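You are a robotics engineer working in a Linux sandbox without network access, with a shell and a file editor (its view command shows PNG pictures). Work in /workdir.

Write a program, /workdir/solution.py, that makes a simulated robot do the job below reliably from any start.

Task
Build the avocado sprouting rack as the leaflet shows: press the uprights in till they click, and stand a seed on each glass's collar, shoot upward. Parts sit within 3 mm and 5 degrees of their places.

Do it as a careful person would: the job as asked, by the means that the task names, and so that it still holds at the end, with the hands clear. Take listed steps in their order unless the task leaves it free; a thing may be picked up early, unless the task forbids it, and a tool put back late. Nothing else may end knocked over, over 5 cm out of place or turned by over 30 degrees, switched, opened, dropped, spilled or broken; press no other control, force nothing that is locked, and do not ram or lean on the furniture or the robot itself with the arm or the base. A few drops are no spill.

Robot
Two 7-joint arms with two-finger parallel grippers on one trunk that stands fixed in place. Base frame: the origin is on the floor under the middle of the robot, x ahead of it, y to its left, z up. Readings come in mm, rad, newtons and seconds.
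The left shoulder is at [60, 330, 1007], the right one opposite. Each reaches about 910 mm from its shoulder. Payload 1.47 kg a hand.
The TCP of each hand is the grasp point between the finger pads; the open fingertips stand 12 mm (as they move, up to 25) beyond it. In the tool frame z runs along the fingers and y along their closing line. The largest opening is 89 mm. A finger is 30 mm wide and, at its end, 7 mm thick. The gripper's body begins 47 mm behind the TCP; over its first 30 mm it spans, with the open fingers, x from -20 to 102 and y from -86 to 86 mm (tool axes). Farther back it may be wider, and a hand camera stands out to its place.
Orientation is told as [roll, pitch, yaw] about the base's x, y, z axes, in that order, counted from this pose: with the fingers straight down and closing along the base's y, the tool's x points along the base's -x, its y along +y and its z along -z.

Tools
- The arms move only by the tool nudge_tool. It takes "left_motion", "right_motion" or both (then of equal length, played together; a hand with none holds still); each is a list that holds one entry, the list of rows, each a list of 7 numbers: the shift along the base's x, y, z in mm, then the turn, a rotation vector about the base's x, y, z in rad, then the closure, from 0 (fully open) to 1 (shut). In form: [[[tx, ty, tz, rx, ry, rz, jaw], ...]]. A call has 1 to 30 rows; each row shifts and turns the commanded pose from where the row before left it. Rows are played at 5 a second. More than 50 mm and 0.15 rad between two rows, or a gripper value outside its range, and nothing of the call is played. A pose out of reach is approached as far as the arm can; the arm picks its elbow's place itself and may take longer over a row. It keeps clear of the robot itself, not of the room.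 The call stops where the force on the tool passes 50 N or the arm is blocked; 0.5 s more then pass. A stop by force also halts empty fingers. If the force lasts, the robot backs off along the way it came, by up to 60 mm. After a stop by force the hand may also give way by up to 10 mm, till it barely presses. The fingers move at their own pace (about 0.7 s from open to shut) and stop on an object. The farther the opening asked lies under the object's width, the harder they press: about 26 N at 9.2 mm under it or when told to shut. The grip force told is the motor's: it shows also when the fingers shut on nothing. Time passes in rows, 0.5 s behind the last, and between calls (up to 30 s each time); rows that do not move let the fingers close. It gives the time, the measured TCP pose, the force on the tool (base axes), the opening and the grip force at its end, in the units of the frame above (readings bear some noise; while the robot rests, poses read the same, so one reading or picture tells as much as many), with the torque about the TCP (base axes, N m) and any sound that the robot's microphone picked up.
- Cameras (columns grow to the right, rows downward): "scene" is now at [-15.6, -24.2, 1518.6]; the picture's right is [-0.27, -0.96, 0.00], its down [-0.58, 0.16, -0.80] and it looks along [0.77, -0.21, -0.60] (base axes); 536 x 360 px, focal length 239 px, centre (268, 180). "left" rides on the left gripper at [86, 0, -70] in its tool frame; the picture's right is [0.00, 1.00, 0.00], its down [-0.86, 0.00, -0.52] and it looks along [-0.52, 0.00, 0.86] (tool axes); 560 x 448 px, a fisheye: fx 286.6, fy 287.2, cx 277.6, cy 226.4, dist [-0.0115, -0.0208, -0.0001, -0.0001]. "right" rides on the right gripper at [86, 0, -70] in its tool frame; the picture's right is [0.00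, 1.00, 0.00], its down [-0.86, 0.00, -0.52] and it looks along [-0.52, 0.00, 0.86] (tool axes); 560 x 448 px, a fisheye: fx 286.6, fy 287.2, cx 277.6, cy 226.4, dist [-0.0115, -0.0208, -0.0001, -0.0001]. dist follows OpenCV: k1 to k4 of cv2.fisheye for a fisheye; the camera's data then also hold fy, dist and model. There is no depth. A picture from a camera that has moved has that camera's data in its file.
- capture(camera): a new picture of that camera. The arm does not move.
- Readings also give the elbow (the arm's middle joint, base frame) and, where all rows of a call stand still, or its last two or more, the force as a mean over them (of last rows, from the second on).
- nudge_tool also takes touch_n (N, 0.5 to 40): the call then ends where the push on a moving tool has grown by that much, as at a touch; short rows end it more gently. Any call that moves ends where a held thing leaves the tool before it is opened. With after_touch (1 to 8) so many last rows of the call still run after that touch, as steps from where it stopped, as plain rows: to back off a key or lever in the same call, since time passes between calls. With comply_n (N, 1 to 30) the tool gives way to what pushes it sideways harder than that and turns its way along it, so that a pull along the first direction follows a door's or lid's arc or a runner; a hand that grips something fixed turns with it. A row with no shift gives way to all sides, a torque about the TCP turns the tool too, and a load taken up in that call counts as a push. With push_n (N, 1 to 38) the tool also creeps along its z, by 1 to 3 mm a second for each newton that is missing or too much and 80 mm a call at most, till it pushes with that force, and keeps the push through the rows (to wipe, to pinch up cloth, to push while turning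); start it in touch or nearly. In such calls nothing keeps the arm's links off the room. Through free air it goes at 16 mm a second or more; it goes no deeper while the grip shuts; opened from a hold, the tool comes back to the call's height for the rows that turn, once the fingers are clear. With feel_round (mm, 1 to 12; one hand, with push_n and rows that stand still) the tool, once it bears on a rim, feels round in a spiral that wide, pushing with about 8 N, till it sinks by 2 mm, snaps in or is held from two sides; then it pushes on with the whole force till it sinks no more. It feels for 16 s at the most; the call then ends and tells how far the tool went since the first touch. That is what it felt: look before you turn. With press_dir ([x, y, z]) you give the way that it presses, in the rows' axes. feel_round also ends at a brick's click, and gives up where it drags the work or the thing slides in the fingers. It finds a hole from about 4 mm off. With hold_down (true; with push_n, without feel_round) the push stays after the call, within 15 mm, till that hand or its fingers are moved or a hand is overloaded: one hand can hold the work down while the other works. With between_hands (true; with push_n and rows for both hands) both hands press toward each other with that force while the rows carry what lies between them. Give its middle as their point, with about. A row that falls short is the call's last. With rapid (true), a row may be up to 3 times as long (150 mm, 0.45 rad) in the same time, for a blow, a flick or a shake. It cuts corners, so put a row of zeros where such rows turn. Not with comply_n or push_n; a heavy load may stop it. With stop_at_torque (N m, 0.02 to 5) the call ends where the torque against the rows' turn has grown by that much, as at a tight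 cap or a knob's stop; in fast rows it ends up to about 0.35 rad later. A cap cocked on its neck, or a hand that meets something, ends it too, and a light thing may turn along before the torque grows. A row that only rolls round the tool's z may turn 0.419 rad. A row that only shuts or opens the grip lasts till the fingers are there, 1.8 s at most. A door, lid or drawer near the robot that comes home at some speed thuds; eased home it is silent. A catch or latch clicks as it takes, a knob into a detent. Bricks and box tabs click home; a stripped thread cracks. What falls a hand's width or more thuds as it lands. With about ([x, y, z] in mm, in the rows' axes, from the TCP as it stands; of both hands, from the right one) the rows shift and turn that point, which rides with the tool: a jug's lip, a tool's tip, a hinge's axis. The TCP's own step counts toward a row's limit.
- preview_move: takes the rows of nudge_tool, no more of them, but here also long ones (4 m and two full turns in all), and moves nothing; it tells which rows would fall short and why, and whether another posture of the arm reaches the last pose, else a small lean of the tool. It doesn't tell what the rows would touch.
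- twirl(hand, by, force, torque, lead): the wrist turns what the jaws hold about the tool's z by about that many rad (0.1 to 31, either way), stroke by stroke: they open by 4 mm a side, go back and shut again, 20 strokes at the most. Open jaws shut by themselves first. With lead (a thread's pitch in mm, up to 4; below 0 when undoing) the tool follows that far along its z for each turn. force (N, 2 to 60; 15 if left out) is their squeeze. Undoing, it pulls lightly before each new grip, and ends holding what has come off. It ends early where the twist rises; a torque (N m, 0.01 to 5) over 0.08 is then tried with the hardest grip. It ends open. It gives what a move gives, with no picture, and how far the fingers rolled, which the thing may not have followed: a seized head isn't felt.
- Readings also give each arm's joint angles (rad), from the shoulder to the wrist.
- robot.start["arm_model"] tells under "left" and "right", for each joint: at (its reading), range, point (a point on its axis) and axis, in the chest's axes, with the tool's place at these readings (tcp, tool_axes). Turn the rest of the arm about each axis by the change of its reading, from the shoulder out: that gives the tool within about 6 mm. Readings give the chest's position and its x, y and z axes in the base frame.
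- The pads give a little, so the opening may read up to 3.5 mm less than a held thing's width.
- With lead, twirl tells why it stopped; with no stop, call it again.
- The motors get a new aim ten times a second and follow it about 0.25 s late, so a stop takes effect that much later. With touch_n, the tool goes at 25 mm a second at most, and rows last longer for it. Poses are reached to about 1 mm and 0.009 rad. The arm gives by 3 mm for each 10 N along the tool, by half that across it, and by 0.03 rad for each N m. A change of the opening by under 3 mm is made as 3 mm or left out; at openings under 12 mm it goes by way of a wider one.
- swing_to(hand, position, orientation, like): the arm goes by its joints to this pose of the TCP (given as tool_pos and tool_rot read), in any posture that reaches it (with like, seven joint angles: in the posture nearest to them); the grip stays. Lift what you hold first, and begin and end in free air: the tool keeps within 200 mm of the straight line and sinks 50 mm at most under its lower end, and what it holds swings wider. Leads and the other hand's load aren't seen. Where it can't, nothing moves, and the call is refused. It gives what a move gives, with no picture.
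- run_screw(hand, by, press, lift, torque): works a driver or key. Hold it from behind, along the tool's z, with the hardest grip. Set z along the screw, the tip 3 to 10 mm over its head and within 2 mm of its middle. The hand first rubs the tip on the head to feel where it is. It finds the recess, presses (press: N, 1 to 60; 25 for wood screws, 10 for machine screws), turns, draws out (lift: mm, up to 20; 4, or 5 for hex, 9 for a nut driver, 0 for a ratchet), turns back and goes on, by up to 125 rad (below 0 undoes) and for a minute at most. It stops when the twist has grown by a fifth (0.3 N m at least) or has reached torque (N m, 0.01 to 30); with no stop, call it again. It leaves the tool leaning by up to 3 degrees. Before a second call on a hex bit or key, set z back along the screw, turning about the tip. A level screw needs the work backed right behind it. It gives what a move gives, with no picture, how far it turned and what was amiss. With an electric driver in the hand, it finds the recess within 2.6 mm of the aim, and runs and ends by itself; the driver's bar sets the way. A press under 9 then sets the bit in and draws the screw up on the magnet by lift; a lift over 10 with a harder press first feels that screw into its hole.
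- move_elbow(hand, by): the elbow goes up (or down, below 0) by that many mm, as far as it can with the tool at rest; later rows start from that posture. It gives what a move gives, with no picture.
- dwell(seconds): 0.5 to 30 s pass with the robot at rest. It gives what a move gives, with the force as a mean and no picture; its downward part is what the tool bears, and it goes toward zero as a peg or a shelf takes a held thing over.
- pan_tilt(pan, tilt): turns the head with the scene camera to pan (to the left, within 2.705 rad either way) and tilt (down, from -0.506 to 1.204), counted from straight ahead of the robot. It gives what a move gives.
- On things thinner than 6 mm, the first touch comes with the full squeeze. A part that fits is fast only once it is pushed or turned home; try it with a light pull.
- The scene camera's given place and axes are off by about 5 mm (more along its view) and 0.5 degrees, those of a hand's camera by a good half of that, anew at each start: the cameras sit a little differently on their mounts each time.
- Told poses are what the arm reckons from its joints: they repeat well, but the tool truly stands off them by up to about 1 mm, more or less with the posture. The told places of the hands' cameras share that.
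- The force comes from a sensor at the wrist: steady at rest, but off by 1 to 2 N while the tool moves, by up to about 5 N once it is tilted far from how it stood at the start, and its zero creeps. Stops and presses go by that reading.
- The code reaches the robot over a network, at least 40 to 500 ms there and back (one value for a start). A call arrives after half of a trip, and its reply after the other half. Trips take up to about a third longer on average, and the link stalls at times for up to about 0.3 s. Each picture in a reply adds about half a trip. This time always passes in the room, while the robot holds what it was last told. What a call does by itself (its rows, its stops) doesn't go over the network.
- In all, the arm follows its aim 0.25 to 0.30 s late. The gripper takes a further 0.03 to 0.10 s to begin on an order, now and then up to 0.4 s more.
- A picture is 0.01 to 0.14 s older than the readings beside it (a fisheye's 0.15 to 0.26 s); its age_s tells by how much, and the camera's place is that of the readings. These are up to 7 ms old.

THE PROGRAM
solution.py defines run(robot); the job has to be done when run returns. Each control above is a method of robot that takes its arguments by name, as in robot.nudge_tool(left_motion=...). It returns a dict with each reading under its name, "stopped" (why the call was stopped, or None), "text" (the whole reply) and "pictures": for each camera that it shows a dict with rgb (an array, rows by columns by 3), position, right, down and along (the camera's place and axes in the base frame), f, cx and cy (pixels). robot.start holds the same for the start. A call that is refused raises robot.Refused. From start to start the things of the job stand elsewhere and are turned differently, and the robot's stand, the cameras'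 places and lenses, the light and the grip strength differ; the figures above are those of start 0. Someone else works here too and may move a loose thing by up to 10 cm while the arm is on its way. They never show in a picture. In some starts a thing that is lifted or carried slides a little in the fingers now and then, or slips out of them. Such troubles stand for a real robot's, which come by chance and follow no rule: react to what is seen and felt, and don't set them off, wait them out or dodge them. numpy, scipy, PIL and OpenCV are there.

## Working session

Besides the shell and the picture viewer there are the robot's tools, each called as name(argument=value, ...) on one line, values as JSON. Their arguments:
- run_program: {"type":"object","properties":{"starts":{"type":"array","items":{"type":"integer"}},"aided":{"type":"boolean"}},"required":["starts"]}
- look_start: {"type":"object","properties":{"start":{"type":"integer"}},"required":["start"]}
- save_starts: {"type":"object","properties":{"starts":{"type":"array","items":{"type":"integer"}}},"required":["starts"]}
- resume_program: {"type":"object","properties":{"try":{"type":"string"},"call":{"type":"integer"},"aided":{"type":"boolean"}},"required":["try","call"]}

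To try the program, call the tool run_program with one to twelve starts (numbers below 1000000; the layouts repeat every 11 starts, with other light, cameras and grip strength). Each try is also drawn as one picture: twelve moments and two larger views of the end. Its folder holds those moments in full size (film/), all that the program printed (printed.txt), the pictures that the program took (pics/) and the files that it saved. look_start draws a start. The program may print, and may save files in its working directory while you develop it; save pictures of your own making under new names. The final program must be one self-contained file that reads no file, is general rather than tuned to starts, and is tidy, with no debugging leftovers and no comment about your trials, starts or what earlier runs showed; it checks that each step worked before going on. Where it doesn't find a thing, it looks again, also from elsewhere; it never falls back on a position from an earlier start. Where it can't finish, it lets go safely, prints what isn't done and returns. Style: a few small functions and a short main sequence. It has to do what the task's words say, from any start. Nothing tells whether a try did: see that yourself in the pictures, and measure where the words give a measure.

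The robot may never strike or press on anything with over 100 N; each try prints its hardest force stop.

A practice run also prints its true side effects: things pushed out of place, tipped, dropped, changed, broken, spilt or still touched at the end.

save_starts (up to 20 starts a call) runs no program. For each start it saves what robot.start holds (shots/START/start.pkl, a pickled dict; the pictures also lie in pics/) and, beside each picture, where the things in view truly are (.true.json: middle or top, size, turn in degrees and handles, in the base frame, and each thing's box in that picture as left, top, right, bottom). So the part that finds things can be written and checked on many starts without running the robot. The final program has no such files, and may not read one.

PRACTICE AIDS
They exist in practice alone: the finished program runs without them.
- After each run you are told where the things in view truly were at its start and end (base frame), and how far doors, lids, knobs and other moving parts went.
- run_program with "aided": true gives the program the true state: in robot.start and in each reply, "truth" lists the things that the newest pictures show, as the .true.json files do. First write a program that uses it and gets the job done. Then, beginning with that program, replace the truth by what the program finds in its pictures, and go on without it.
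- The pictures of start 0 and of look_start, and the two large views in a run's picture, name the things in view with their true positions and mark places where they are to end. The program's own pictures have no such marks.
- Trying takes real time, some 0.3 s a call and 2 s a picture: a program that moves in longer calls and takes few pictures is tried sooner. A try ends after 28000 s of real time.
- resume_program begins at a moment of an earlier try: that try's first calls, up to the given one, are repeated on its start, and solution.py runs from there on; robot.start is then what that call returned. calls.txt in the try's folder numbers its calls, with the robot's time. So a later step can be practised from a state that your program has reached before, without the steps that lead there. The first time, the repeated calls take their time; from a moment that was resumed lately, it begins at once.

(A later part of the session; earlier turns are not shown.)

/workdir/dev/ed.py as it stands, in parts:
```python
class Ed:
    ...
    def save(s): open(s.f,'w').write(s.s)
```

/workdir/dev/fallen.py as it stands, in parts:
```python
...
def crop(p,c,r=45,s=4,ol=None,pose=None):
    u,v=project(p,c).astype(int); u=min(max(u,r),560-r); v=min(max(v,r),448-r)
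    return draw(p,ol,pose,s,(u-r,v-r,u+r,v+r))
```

```bash
cd /workdir && ls runs/047_start114 runs/047_start114/film; cat > dev/chk47.py <<'E'
import numpy as np
# start: base xy, base yaw, rail xy, uprights, glasses, collars, seeds (true end positions as told)
D={
112:((695,-7),-90,(695,-6),[(695,-157),(695,143)],[(696,29),(694,-41),(696,99),(694,-112)],[(695,-42),(696,29),(694,-112),(695,98)],[(695,-42),(696,29),(694,-111),(695,99)]),
113:((703,-35),-87,(702,-36),[(697,115),(710,-185)],[(698,69),(705,-71),(701,-2),(708,-141)],[(705,-70),(701,-1),(708,-140),(698,69)],[(704,-70),(701,0),(708,-139),(699,69)]),
114:((698,-78),-90,(699,-77),[(697,72),(699,-228)],[(698,28),(700,-183),(699,-42),(699,-112)],[(699,27),(699,-43),(699,-184),(699,-113)],[(699,-44),(699,26),(699,-112),(699,-183)]),
115:((703,-30),-87,(702,-30),[(695,120),(711,-180)],[(697,75),(705,-65),(701,6),(709,-134)],[(704,-65),(701,6),(708,-134),(697,75)],[(701,4),(696,75),(707,-134),(704,-64)]),
116:((695,-80),-90,(694,-80),[(696,70),(694,-230)],[(695,25),(693,-185),(694,-46),(695,-115)],[(695,25),(694,-45),(693,-186),(694,-116)],[(694,-185),(694,25),(694,-115),(694,-45)]),
117:((697,-38),-89,(697,-38),[(693,112),(701,-188)],[(694,66),(698,-74),(696,-3),(701,-142)],[(697,-73),(697,-2),(700,-142),(694,67)],[(697,-72),(695,-2),(700,-142),(695,67)]),
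118:((698,-29),-89,(697,-29),[(697,121),(699,-179)],[(697,76),(698,-64),(698,6),(699,-133)],[(697,-64),(696,75),(698,-134),(698,6)],[(697,-64),(697,5),(698,-133),(696,77)]),
119:((710,-78),-88,(711,-78),[(704,72),(717,-228)],[(707,26),(716,-184),(709,-44),(713,-114)],[(708,26),(710,-44),(716,-183),(714,-114)],[(710,-45),(708,26),(713,-113),(716,-181)]),
120:((704,-57),-87,(704,-56),[(696,93),(711,-207)],[(699,49),(709,-161),(702,-21),(705,-92)],[(699,48),(706,-91),(710,-161),(702,-22)],[(706,-90),(702,-22),(709,-162),(699,47)]),
121:((702,-64),-90,(703,-64),[(701,86),(703,-214)],[(702,41),(704,-169),(703,-30),(702,-99)],[(703,40),(703,-30),(704,-169),(703,-99)],[(704,-100),(703,-30),(703,40),(705,-168)]),
122:((704,-77),-87,(704,-76),[(697,73),(712,-226)],[(698,28),(710,-181),(703,-41),(706,-111)],[(699,29),(702,-41),(710,-180),(706,-112)],[(702,-40),(699,28),(707,-112),(710,-180)]),
123:((695,-7),-90,(696,-6),[(695,-157),(696,143)],[(696,28),(695,-112),(697,98),(696,-41)],[(695,-42),(696,28),(695,-112),(696,97)],[(694,-41),(695,29),(694,-111),(696,98)]),
}
for s,(b,yaw,r,U,G,C,S) in D.items():
    U=np.array(sorted(U,key=lambda p:p[1]),float); u=(U[1]-U[0])/np.linalg.norm(U[1]-U[0]); b=np.array(b,float)
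    H=np.array([b+h*u for h in (-105,-35,35,105)])
    f=lambda P:np.linalg.norm(np.array(sorted(P,key=lambda p:p[1]))-H,axis=1).max()
    print(s,'rail %.1f'%np.linalg.norm(np.array(r)-b),'uprights %.1f'%np.linalg.norm(U-[b-150*u,b+150*u],axis=1).max(),'glass %.1f collar %.1f seed %.1f'%(f(G),f(C),f(S)))
E
python3 dev/chk47.py
```

```text
runs/047_start114:
calls.txt
film
film.png
pics
printed.txt
solution.py

runs/047_start114/film:
00_0s.png
01_24s.png
02_50s.png
03_94s.png
04_121s.png
05_155s.png
06_199s.png
07_297s.png
08_372s.png
09_523s.png
10_648s.png
11_779s.png
112 rail 1.0 uprights 0.0 glass 1.4 collar 1.4 seed 1.4
113 rail 1.4 uprights 0.5 glass 2.0 collar 1.1 seed 1.1
114 rail 1.4 uprights 0.0 glass 1.6 collar 1.7 seed 2.0
115 rail 1.0 uprights 0.2 glass 1.1 collar 1.1 seed 1.8
116 rail 1.0 uprights 0.0 glass 1.6 collar 1.6 seed 1.7
117 rail 0.0 uprights 0.1 glass 1.5 collar 1.4 seed 1.5
118 rail 1.0 uprights 0.0 glass 1.0 collar 1.6 seed 1.6
119 rail 1.0 uprights 0.5 glass 1.8 collar 2.7 seed 2.7
120 rail 1.0 uprights 0.5 glass 1.2 collar 1.2 seed 2.0
121 rail 1.0 uprights 0.0 glass 1.6 collar 2.0 seed 2.5
122 rail 1.0 uprights 0.9 glass 1.3 collar 2.0 seed 2.1
123 rail 1.4 uprights 0.5 glass 1.7 collar 1.2 seed 1.3
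```

View /workdir/runs/047_start114/film.png

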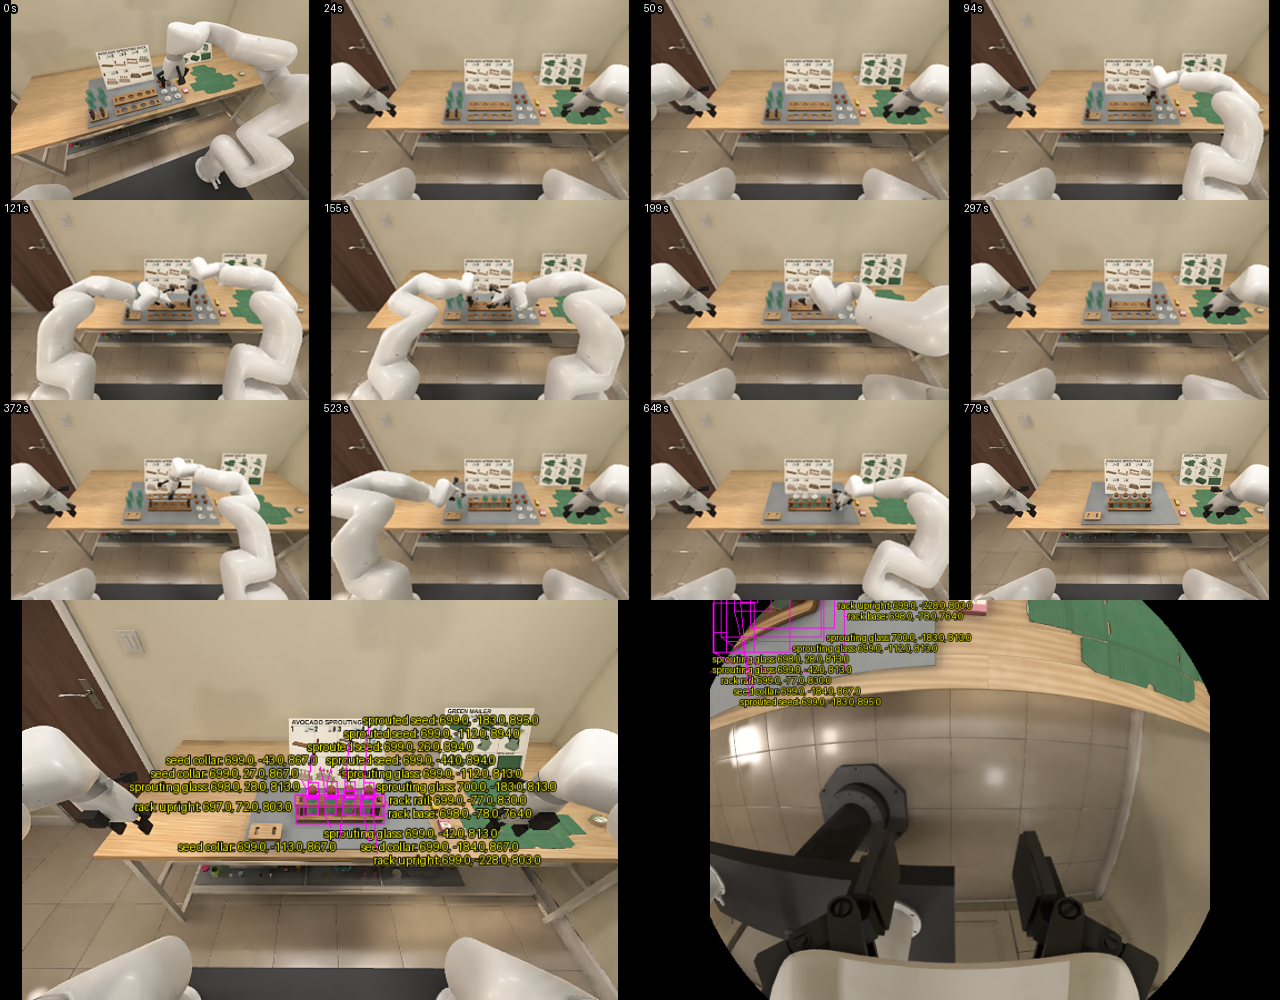

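View /workdir/runs/047_start115/film.png

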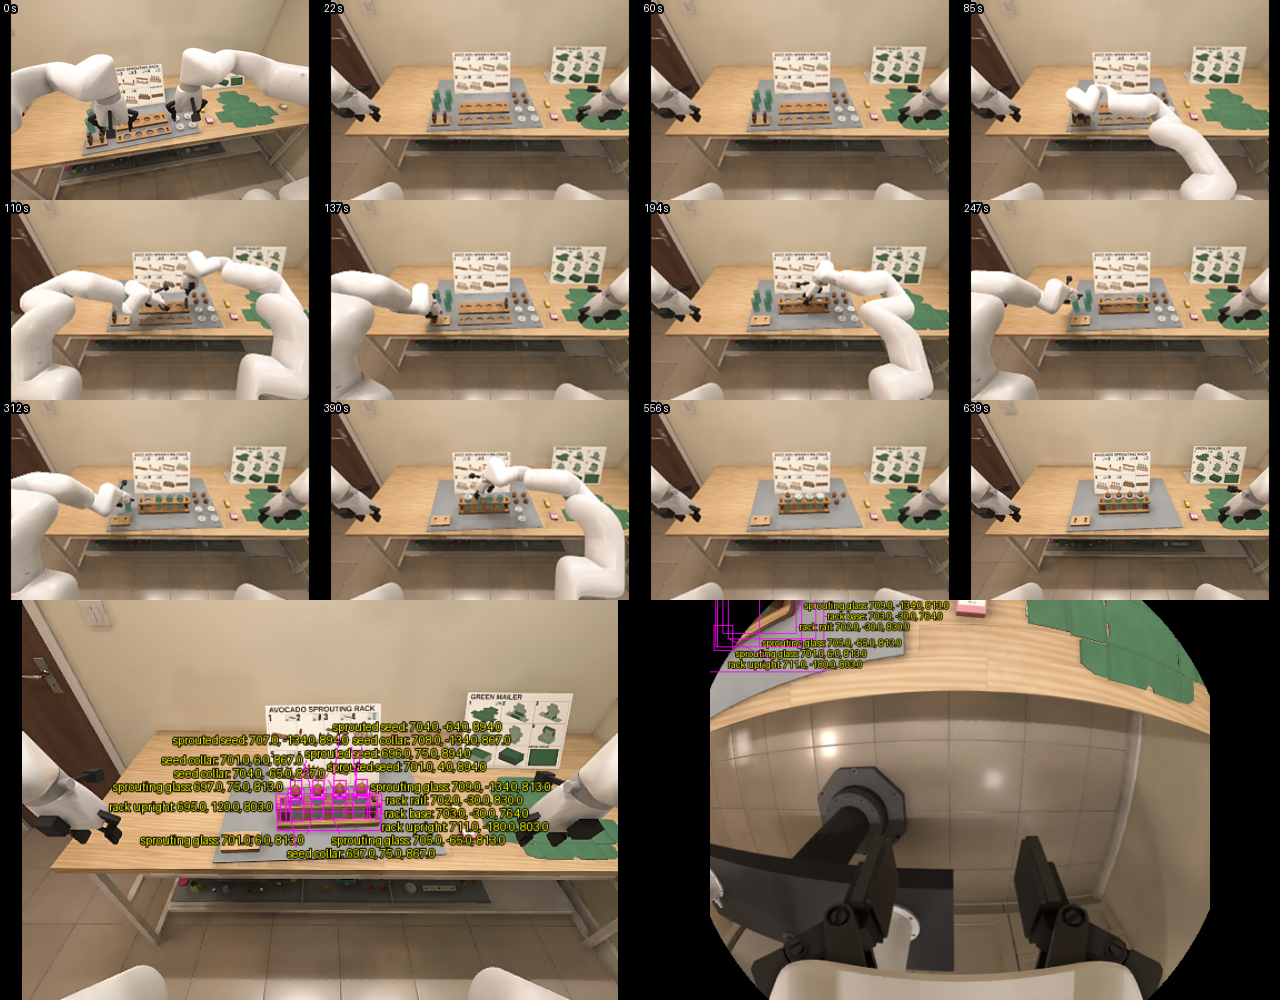

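```bash
cd /workdir && for s in 112 113 114 115 116 117 118 119 120 121 122 123; do echo "== $s: $(grep -ci 'click\|snap' runs/047_start$s/calls.txt) $(grep -ci 'thud' runs/047_start$s/calls.txt) $(ls runs/047_start$s/pics/*.png | wc -l)"; done; head -5 runs/047_start115/calls.txt; grep -n -i 'left the tool' runs/047_start1*/calls.txt | cut -c1-300; ls runs/047_start115/pics | tail -40 | grep png | tr '\n' ' '
```

```text
== 112: 0 0 72
== 113: 0 0 81
== 114: 0 0 85
== 115: 0 0 80
== 116: 0 0 88
== 117: 0 0 72
== 118: 0 0 72
== 119: 0 0 77
== 120: 0 0 78
== 121: 0 0 81
== 122: 0 0 72
== 123: 0 0 72
1 3.1 s swing_to
2 6.2 s swing_to
3 7.5 s pan_tilt
4 7.8 s capture
5 15.6 s nudge_tool
262_right.png 265_right.png 268_right.png 275_left.png 277_left.png 282_right.png 284_right.png 286_right.png 291_right.png 294_right.png 297_right.png 302_right.png 305_right.png 308_right.png 311_right.png 316_right.png 318_right.png 321_right.png 325_right.png 330_right.png 
```

```bash
cd /workdir && cat > dev/sheet2.py <<'E'
import sys,glob
from PIL import Image,ImageDraw
run,a,b,out=sys.argv[1],int(sys.argv[2]),int(sys.argv[3]),sys.argv[4]
fs=[f for f in sorted(glob.glob(f'runs/{run}/pics/*.png')) if 'scene' not in f][a:b or None]
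W=Image.new('RGB',(400*5,320*((len(fs)+4)//5)))
for i,f in enumerate(fs):
    im=Image.open(f).convert('RGB').resize((400,320)); ImageDraw.Draw(im).text((4,4),f.split('/')[-1],fill='yellow'); W.paste(im,(400*(i%5),320*(i//5)))
W.save(out)
E
python3 dev/sheet2.py 047_start115 -25 0 /tmp/s115.png
python3 - <<'E'
import glob
from PIL import Image,ImageDraw
W=Image.new('RGB',(480*4,330*3))
for i,s in enumerate(range(112,124)):
    f=sorted(glob.glob(f'/workdir/runs/047_start{s}/film/11_*.png'))[0]; im=Image.open(f).convert('RGB'); w,h=im.size
    c=im.crop((int(w*.38),int(h*.30),int(w*.68),int(h*.61))).resize((480,330),Image.LANCZOS); ImageDraw.Draw(c).text((4,4),str(s),fill='red'); W.paste(c,(480*(i%4),330*(i//4)))
W.save('/tmp/ends.png'); print(w,h)
E
```

```text
640 400
```

View /tmp/s115.png

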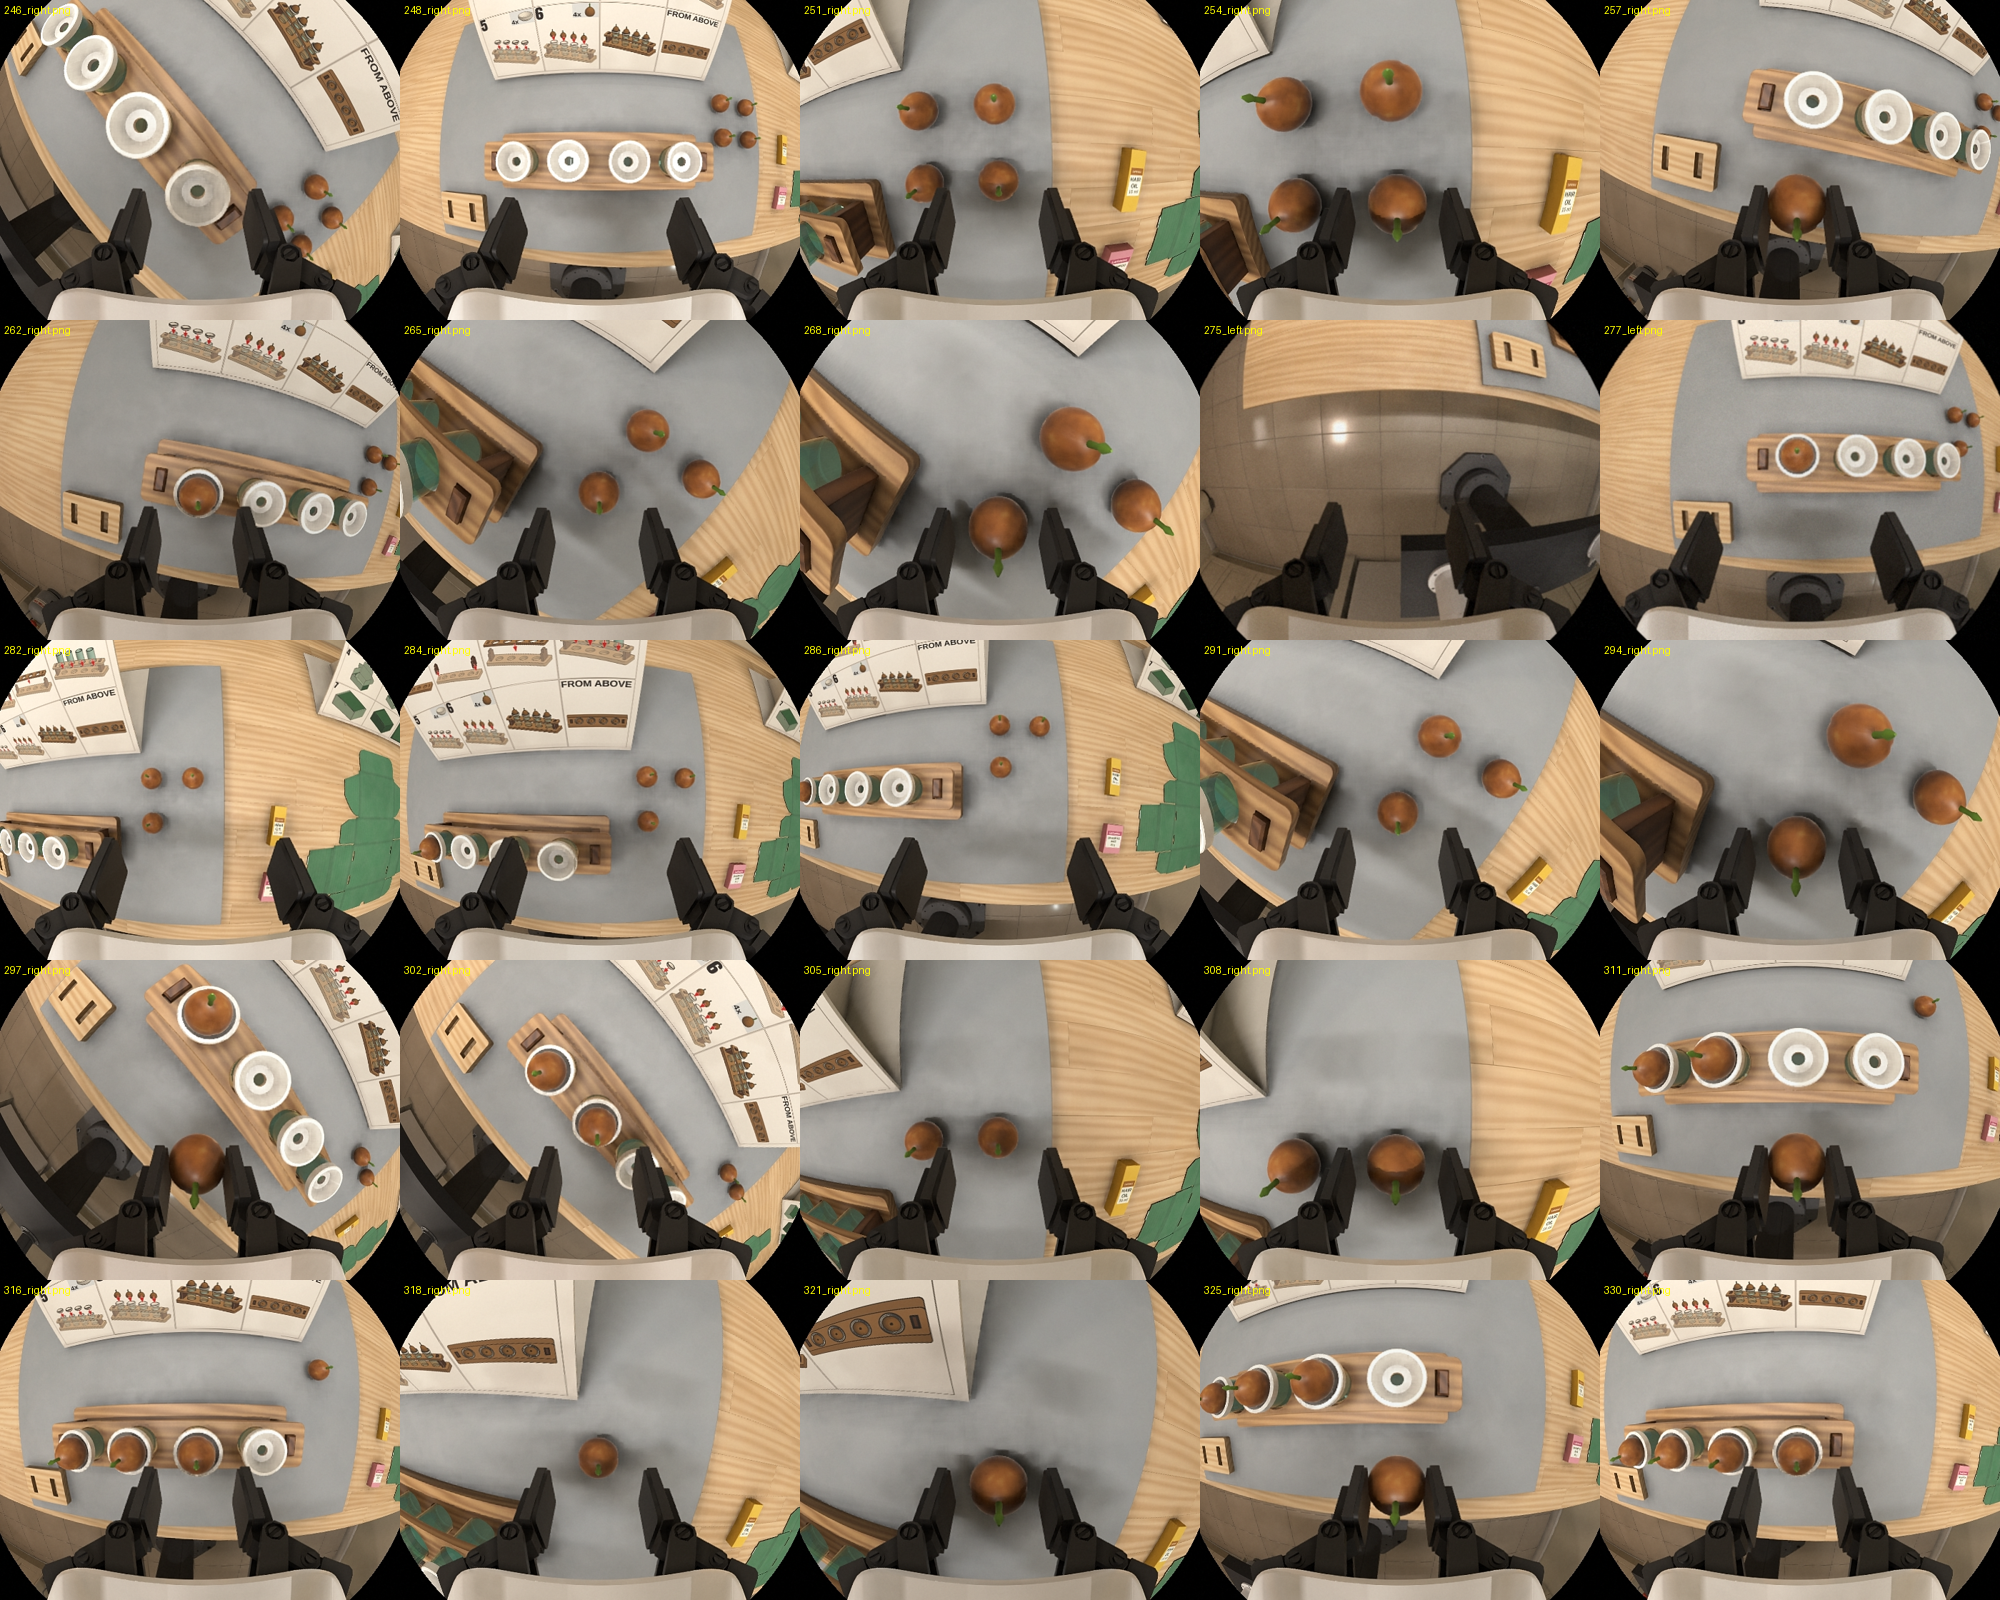

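View /tmp/ends.png

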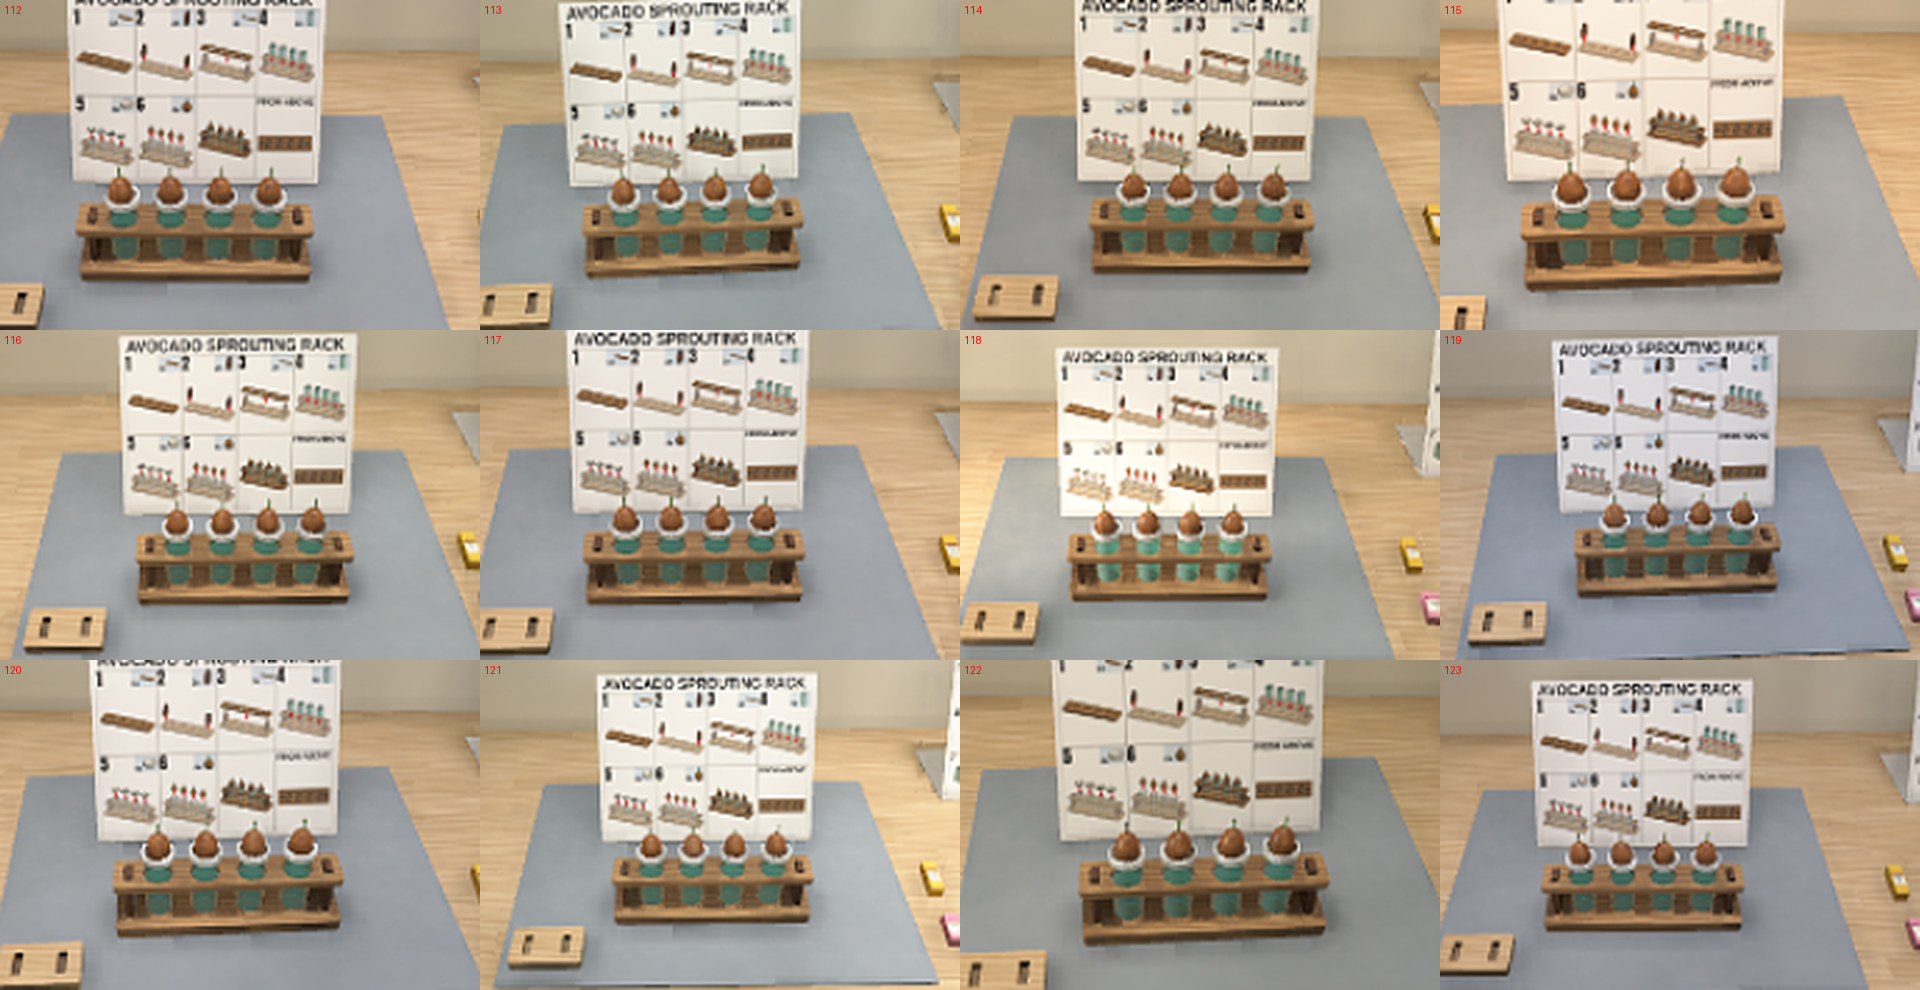

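```bash
cd /workdir && python3 - <<'E'
import glob
from PIL import Image,ImageDraw
for out,starts in (('/tmp/r1.png',(113,116,119)),('/tmp/r2.png',(120,121))):
    rows=[]
    for s in starts:
        fs=[f for f in sorted(glob.glob(f'runs/047_start{s}/pics/*.png')) if 'scene' not in f]
        fs=fs[len(fs)-(len(glob.glob(f'runs/047_start{s}/pics/*.png'))-72)-17:][:21]
        rows+=[(s,f) for f in fs]
    W=Image.new('RGB',(280*7,224*((len(rows)+6)//7)))
    for i,(s,f) in enumerate(rows):
        im=Image.open(f).convert('RGB').resize((280,224)); ImageDraw.Draw(im).text((4,4),f'{s} '+f.split('/')[-1],fill='red'); W.paste(im,(280*(i%7),224*(i//7)))
    W.save(out)
E
```

```text
(no output)
```

View /tmp/r1.png

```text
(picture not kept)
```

View /tmp/r2.png

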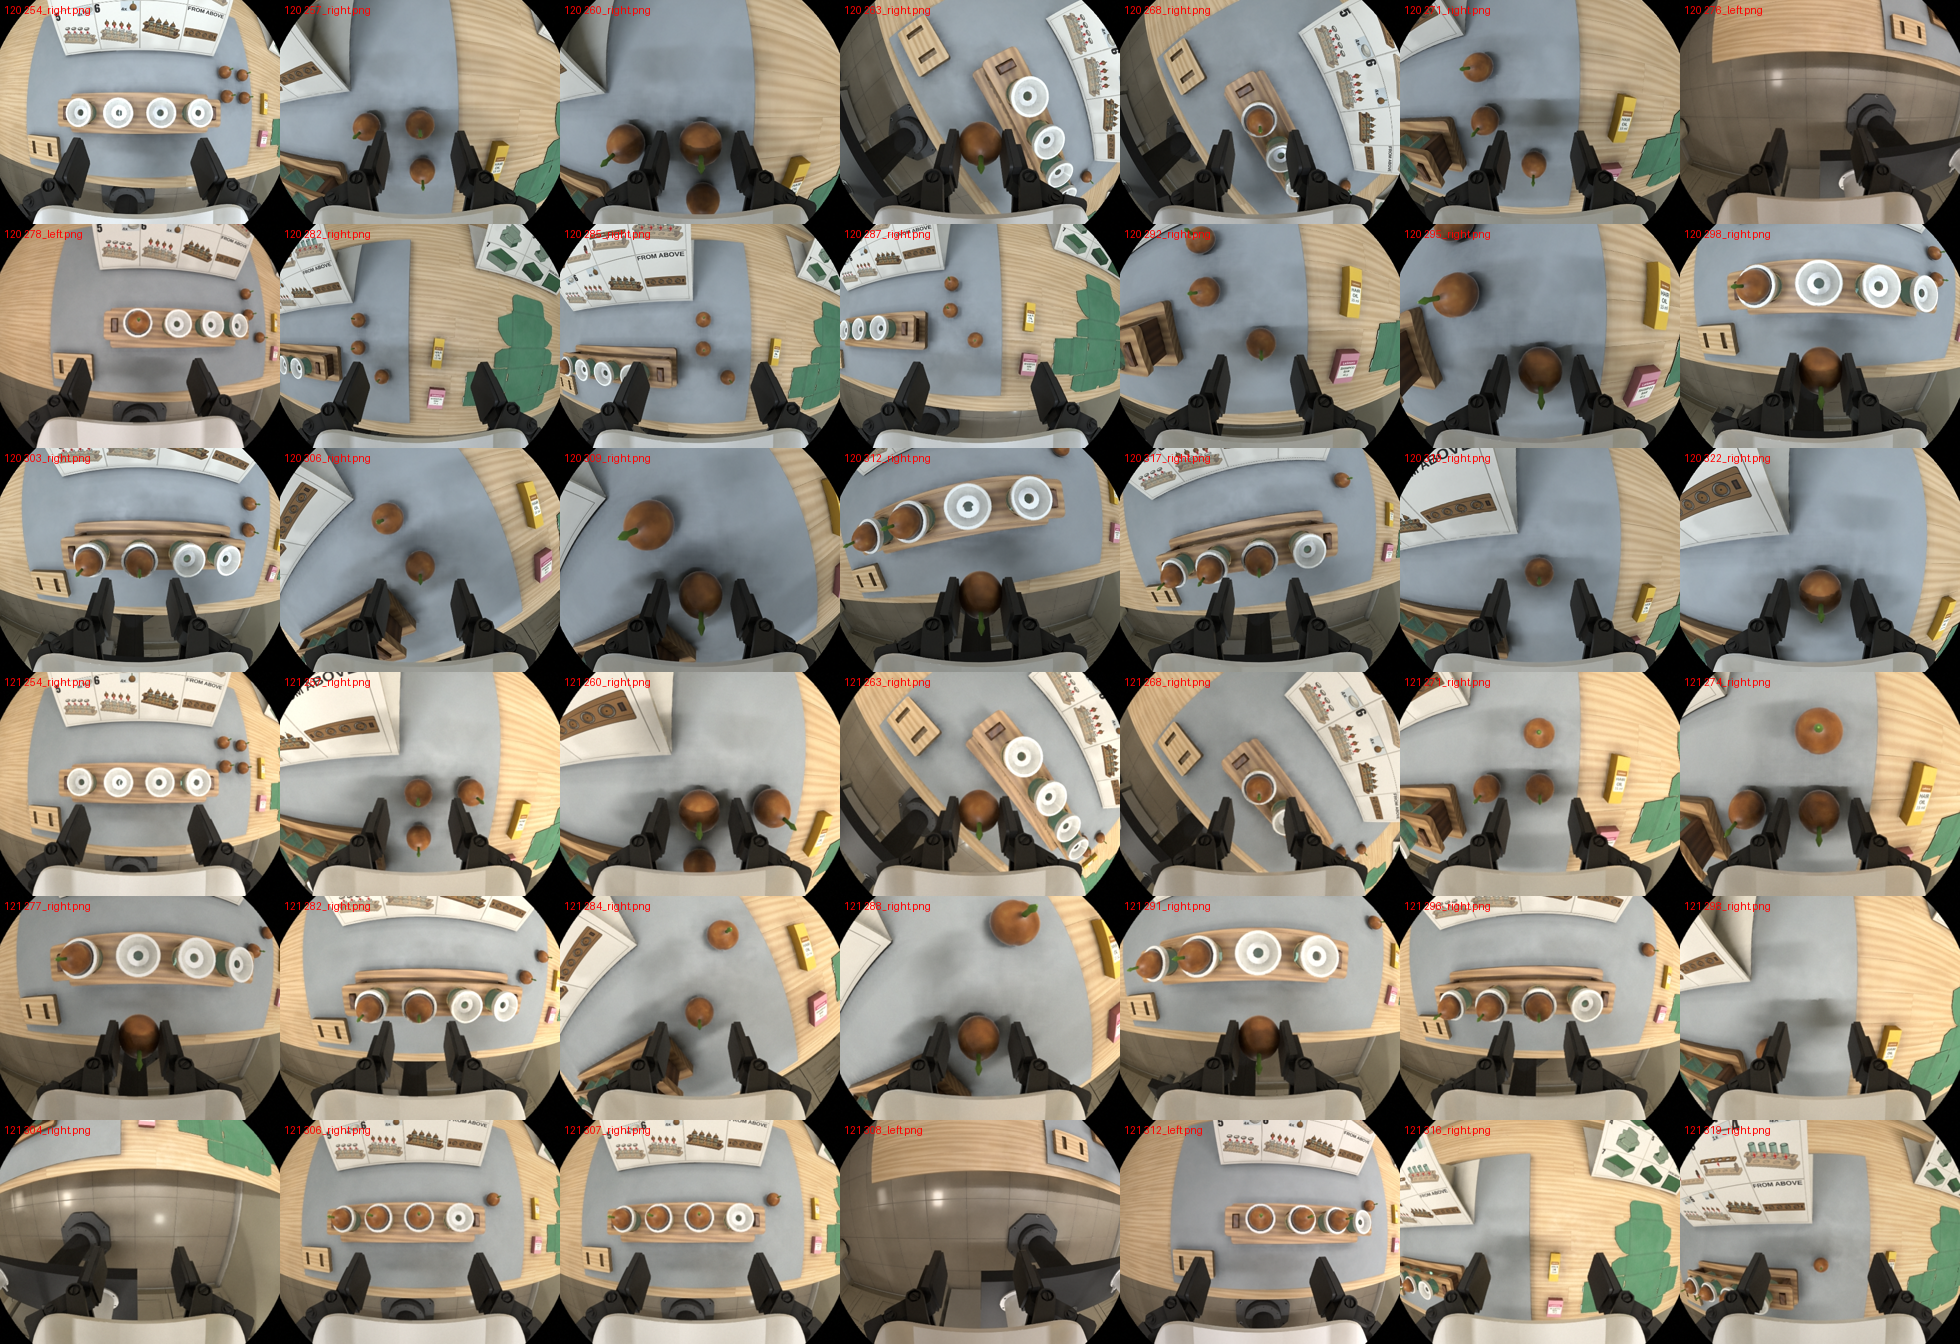

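```bash
cd /workdir && ls runs/047_start116/pics | head -16 | tr '\n' ' '; cat runs/047_start116/pics/$(ls runs/047_start116/pics | grep json | sed -n 4p); echo; sed -n 1,30p runs/047_start116/calls.txt | tr '\n' ';'; cat dev/g.py | head -40; ls runs | tail -70 | tr '\n' ' '
```

```text
000_left.json 000_left.png 000_right.json 000_right.png 000_scene.json 000_scene.png 005_scene.json 005_scene.png 008_left.json 008_left.png 014_right.json 014_right.png 020_left.json 020_left.png 025_right.json 025_right.png {"position": [-16.4, 0.2, 1509.7], "right": [0.002, -1.0, 0.0], "down": [-0.6802, -0.0014, -0.7331], "along": [0.7331, 0.0015, -0.6802], "f": 222.3, "cx": 268.0, "cy": 180.0, "age_s": 0.029}
1 4.3 s swing_to;2 7.7 s swing_to;3 9.1 s pan_tilt;4 9.4 s capture;5 17.5 s nudge_tool;6 17.9 s capture;7 24.1 s nudge_tool;8 25.2 s swing_to;9 29.5 s nudge_tool;10 29.8 s capture;11 35.7 s nudge_tool;12 36.8 s swing_to;13 41.3 s nudge_tool;14 41.6 s capture;15 50.3 s nudge_tool;16 51.4 s swing_to;17 55.3 s nudge_tool;18 55.6 s capture;19 63.1 s nudge_tool;20 64.2 s swing_to;21 68.6 s nudge_tool;22 68.9 s capture;23 76.4 s nudge_tool;24 77.5 s swing_to;25 83.5 s nudge_tool;26 83.9 s capture;27 85.5 s nudge_tool;28 89.3 s nudge_tool;29 89.7 s capture;30 91.3 s nudge_tool;from rp import *
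np.set_printoptions(precision=2)
P={p.name:p for p in (BASE,*STEPS)}
def load(f):
    d=pickle.load(open(f,'rb')); d['pics']=[{**p,'rgb':p['rgb'].astype(np.float32)} for p in d['pics']]; d['built']=[(P[n],s) for n,s in d['built']]; d['part']=P[d['part']]; return d
def gauge(d,pic,L=LANDMARKS,slack=(5,5,3,0.3,0.3,1),r1=(10,7,5,3,2,2),r2=(10,7,5,3,2,2),O=None):
    covers=[k.body(d['base']@s) for k,s in d['built'] if k.on not in (None,BASE)]
    p2={**pic,'blockers':pic['blockers']+covers}
    rack,sure=fit([p2],L,d["base"],slack,r1); out=[]
    for seat in d['part'].seats:
        seen,share=fit([pic],(O or {}).get(d["part"].name,d["part"].in_rack),rack@seat,(2,2,0.1,0.01,0.01,0.01),r2); out.append([*(inv(rack@seat)@seen)[:2,3],share])
    return p2,rack,sure,np.array(out)
def truth(d,rack):
    b=[t for t in d['truth'] if t['name']=='rack base'][0]; B=level((*b['centre'][:2],754),yaw_of(rack))
    T=[np.r_[t['centre'],1] for t in d['truth'] if t['name']==NAMES[d['part'].name] and t['centre'][2]>810]
    return np.array([min(((inv(B@s)@t)[:2] for t in T),key=np.linalg.norm) for s in d['part'].seats])
def report(runs,verbose=False,**kw):
  for name in ('rail','glass','collar'):
    E=[];S=[]
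    for f in sorted(sum([glob.glob(f'/workdir/runs/{r}*/gauge_{name}.pkl') for r in runs],[])):
        d=load(f); g=[gauge(d,p,**kw) for p in d['pics']]; t=truth(d,g[1][1])
        E+=list(np.c_[t,g[0][3][:,:2],g[1][3][:,:2]]); S+=[[x[2],x[3][:,2].min()] for x in g]
        if verbose: print(f.split('/')[-2],name,'true',t.mean(0),'L',g[0][3].mean(0),'R',g[1][3].mean(0),'sure',round(g[0][2],2),round(g[1][2],2),'tilt',[Rotation.from_matrix((inv(levelled(x[1]))@x[1])[:3,:3]).as_rotvec(degrees=True)[:2] for x in g])
    E=np.array(E); t,l,r=E[:,:2],E[:,2:4],E[:,4:]
    print(name,'true',t.mean(0),t.std(0),'| L-true',(l-t).mean(0),(l-t).std(0),'| R-true',(r-t).mean(0),(r-t).std(0),'| L-R',(l-r).mean(0),(l-r).std(0),'min shares',np.min(S,0))
if __name__=='__main__':
    report(sys.argv[1:],True)
    ims=[]
    for name in ('rail','collar'):
        d=load(glob.glob(f'/workdir/runs/{sys.argv[1]}*/gauge_{name}.pkl')[0]); p2,rack,_,_=gauge(d,d['pics'][1])
        ims.append(draw(p2,LANDMARKS,rack,4,(90,150,470,300)))
    save(stack(ims))
029_start36 030_start32 031_start32 032_start32 033_start25 033_start26 033_start27 033_start31 034_start28 034_start29 034_start30 034_start32 034_start33 034_start34 034_start35 034_start36 034_start37 034_start38 034_start39 034_start40 035_start41 035_start42 035_start43 035_start44 036_start45 036_start46 036_start47 036_start48 037_start47 037_start48 037_start49 037_start50 038_start51 038_start52 038_start53 039_start100 039_start101 039_start102 039_start103 039_start104 039_start105 040_start106 040_start107 040_start108 040_start109 040_start110 040_start111 041_start110 042_start110 043_start110 044_start110 045_start54 045_start55 045_start56 045_start57 045_start58 045_start59 046_start110 047_start112 047_start113 047_start114 047_start115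 047_start116 047_start117 047_start118 047_start119 047_start120 047_start121 047_start122 047_start123 
```

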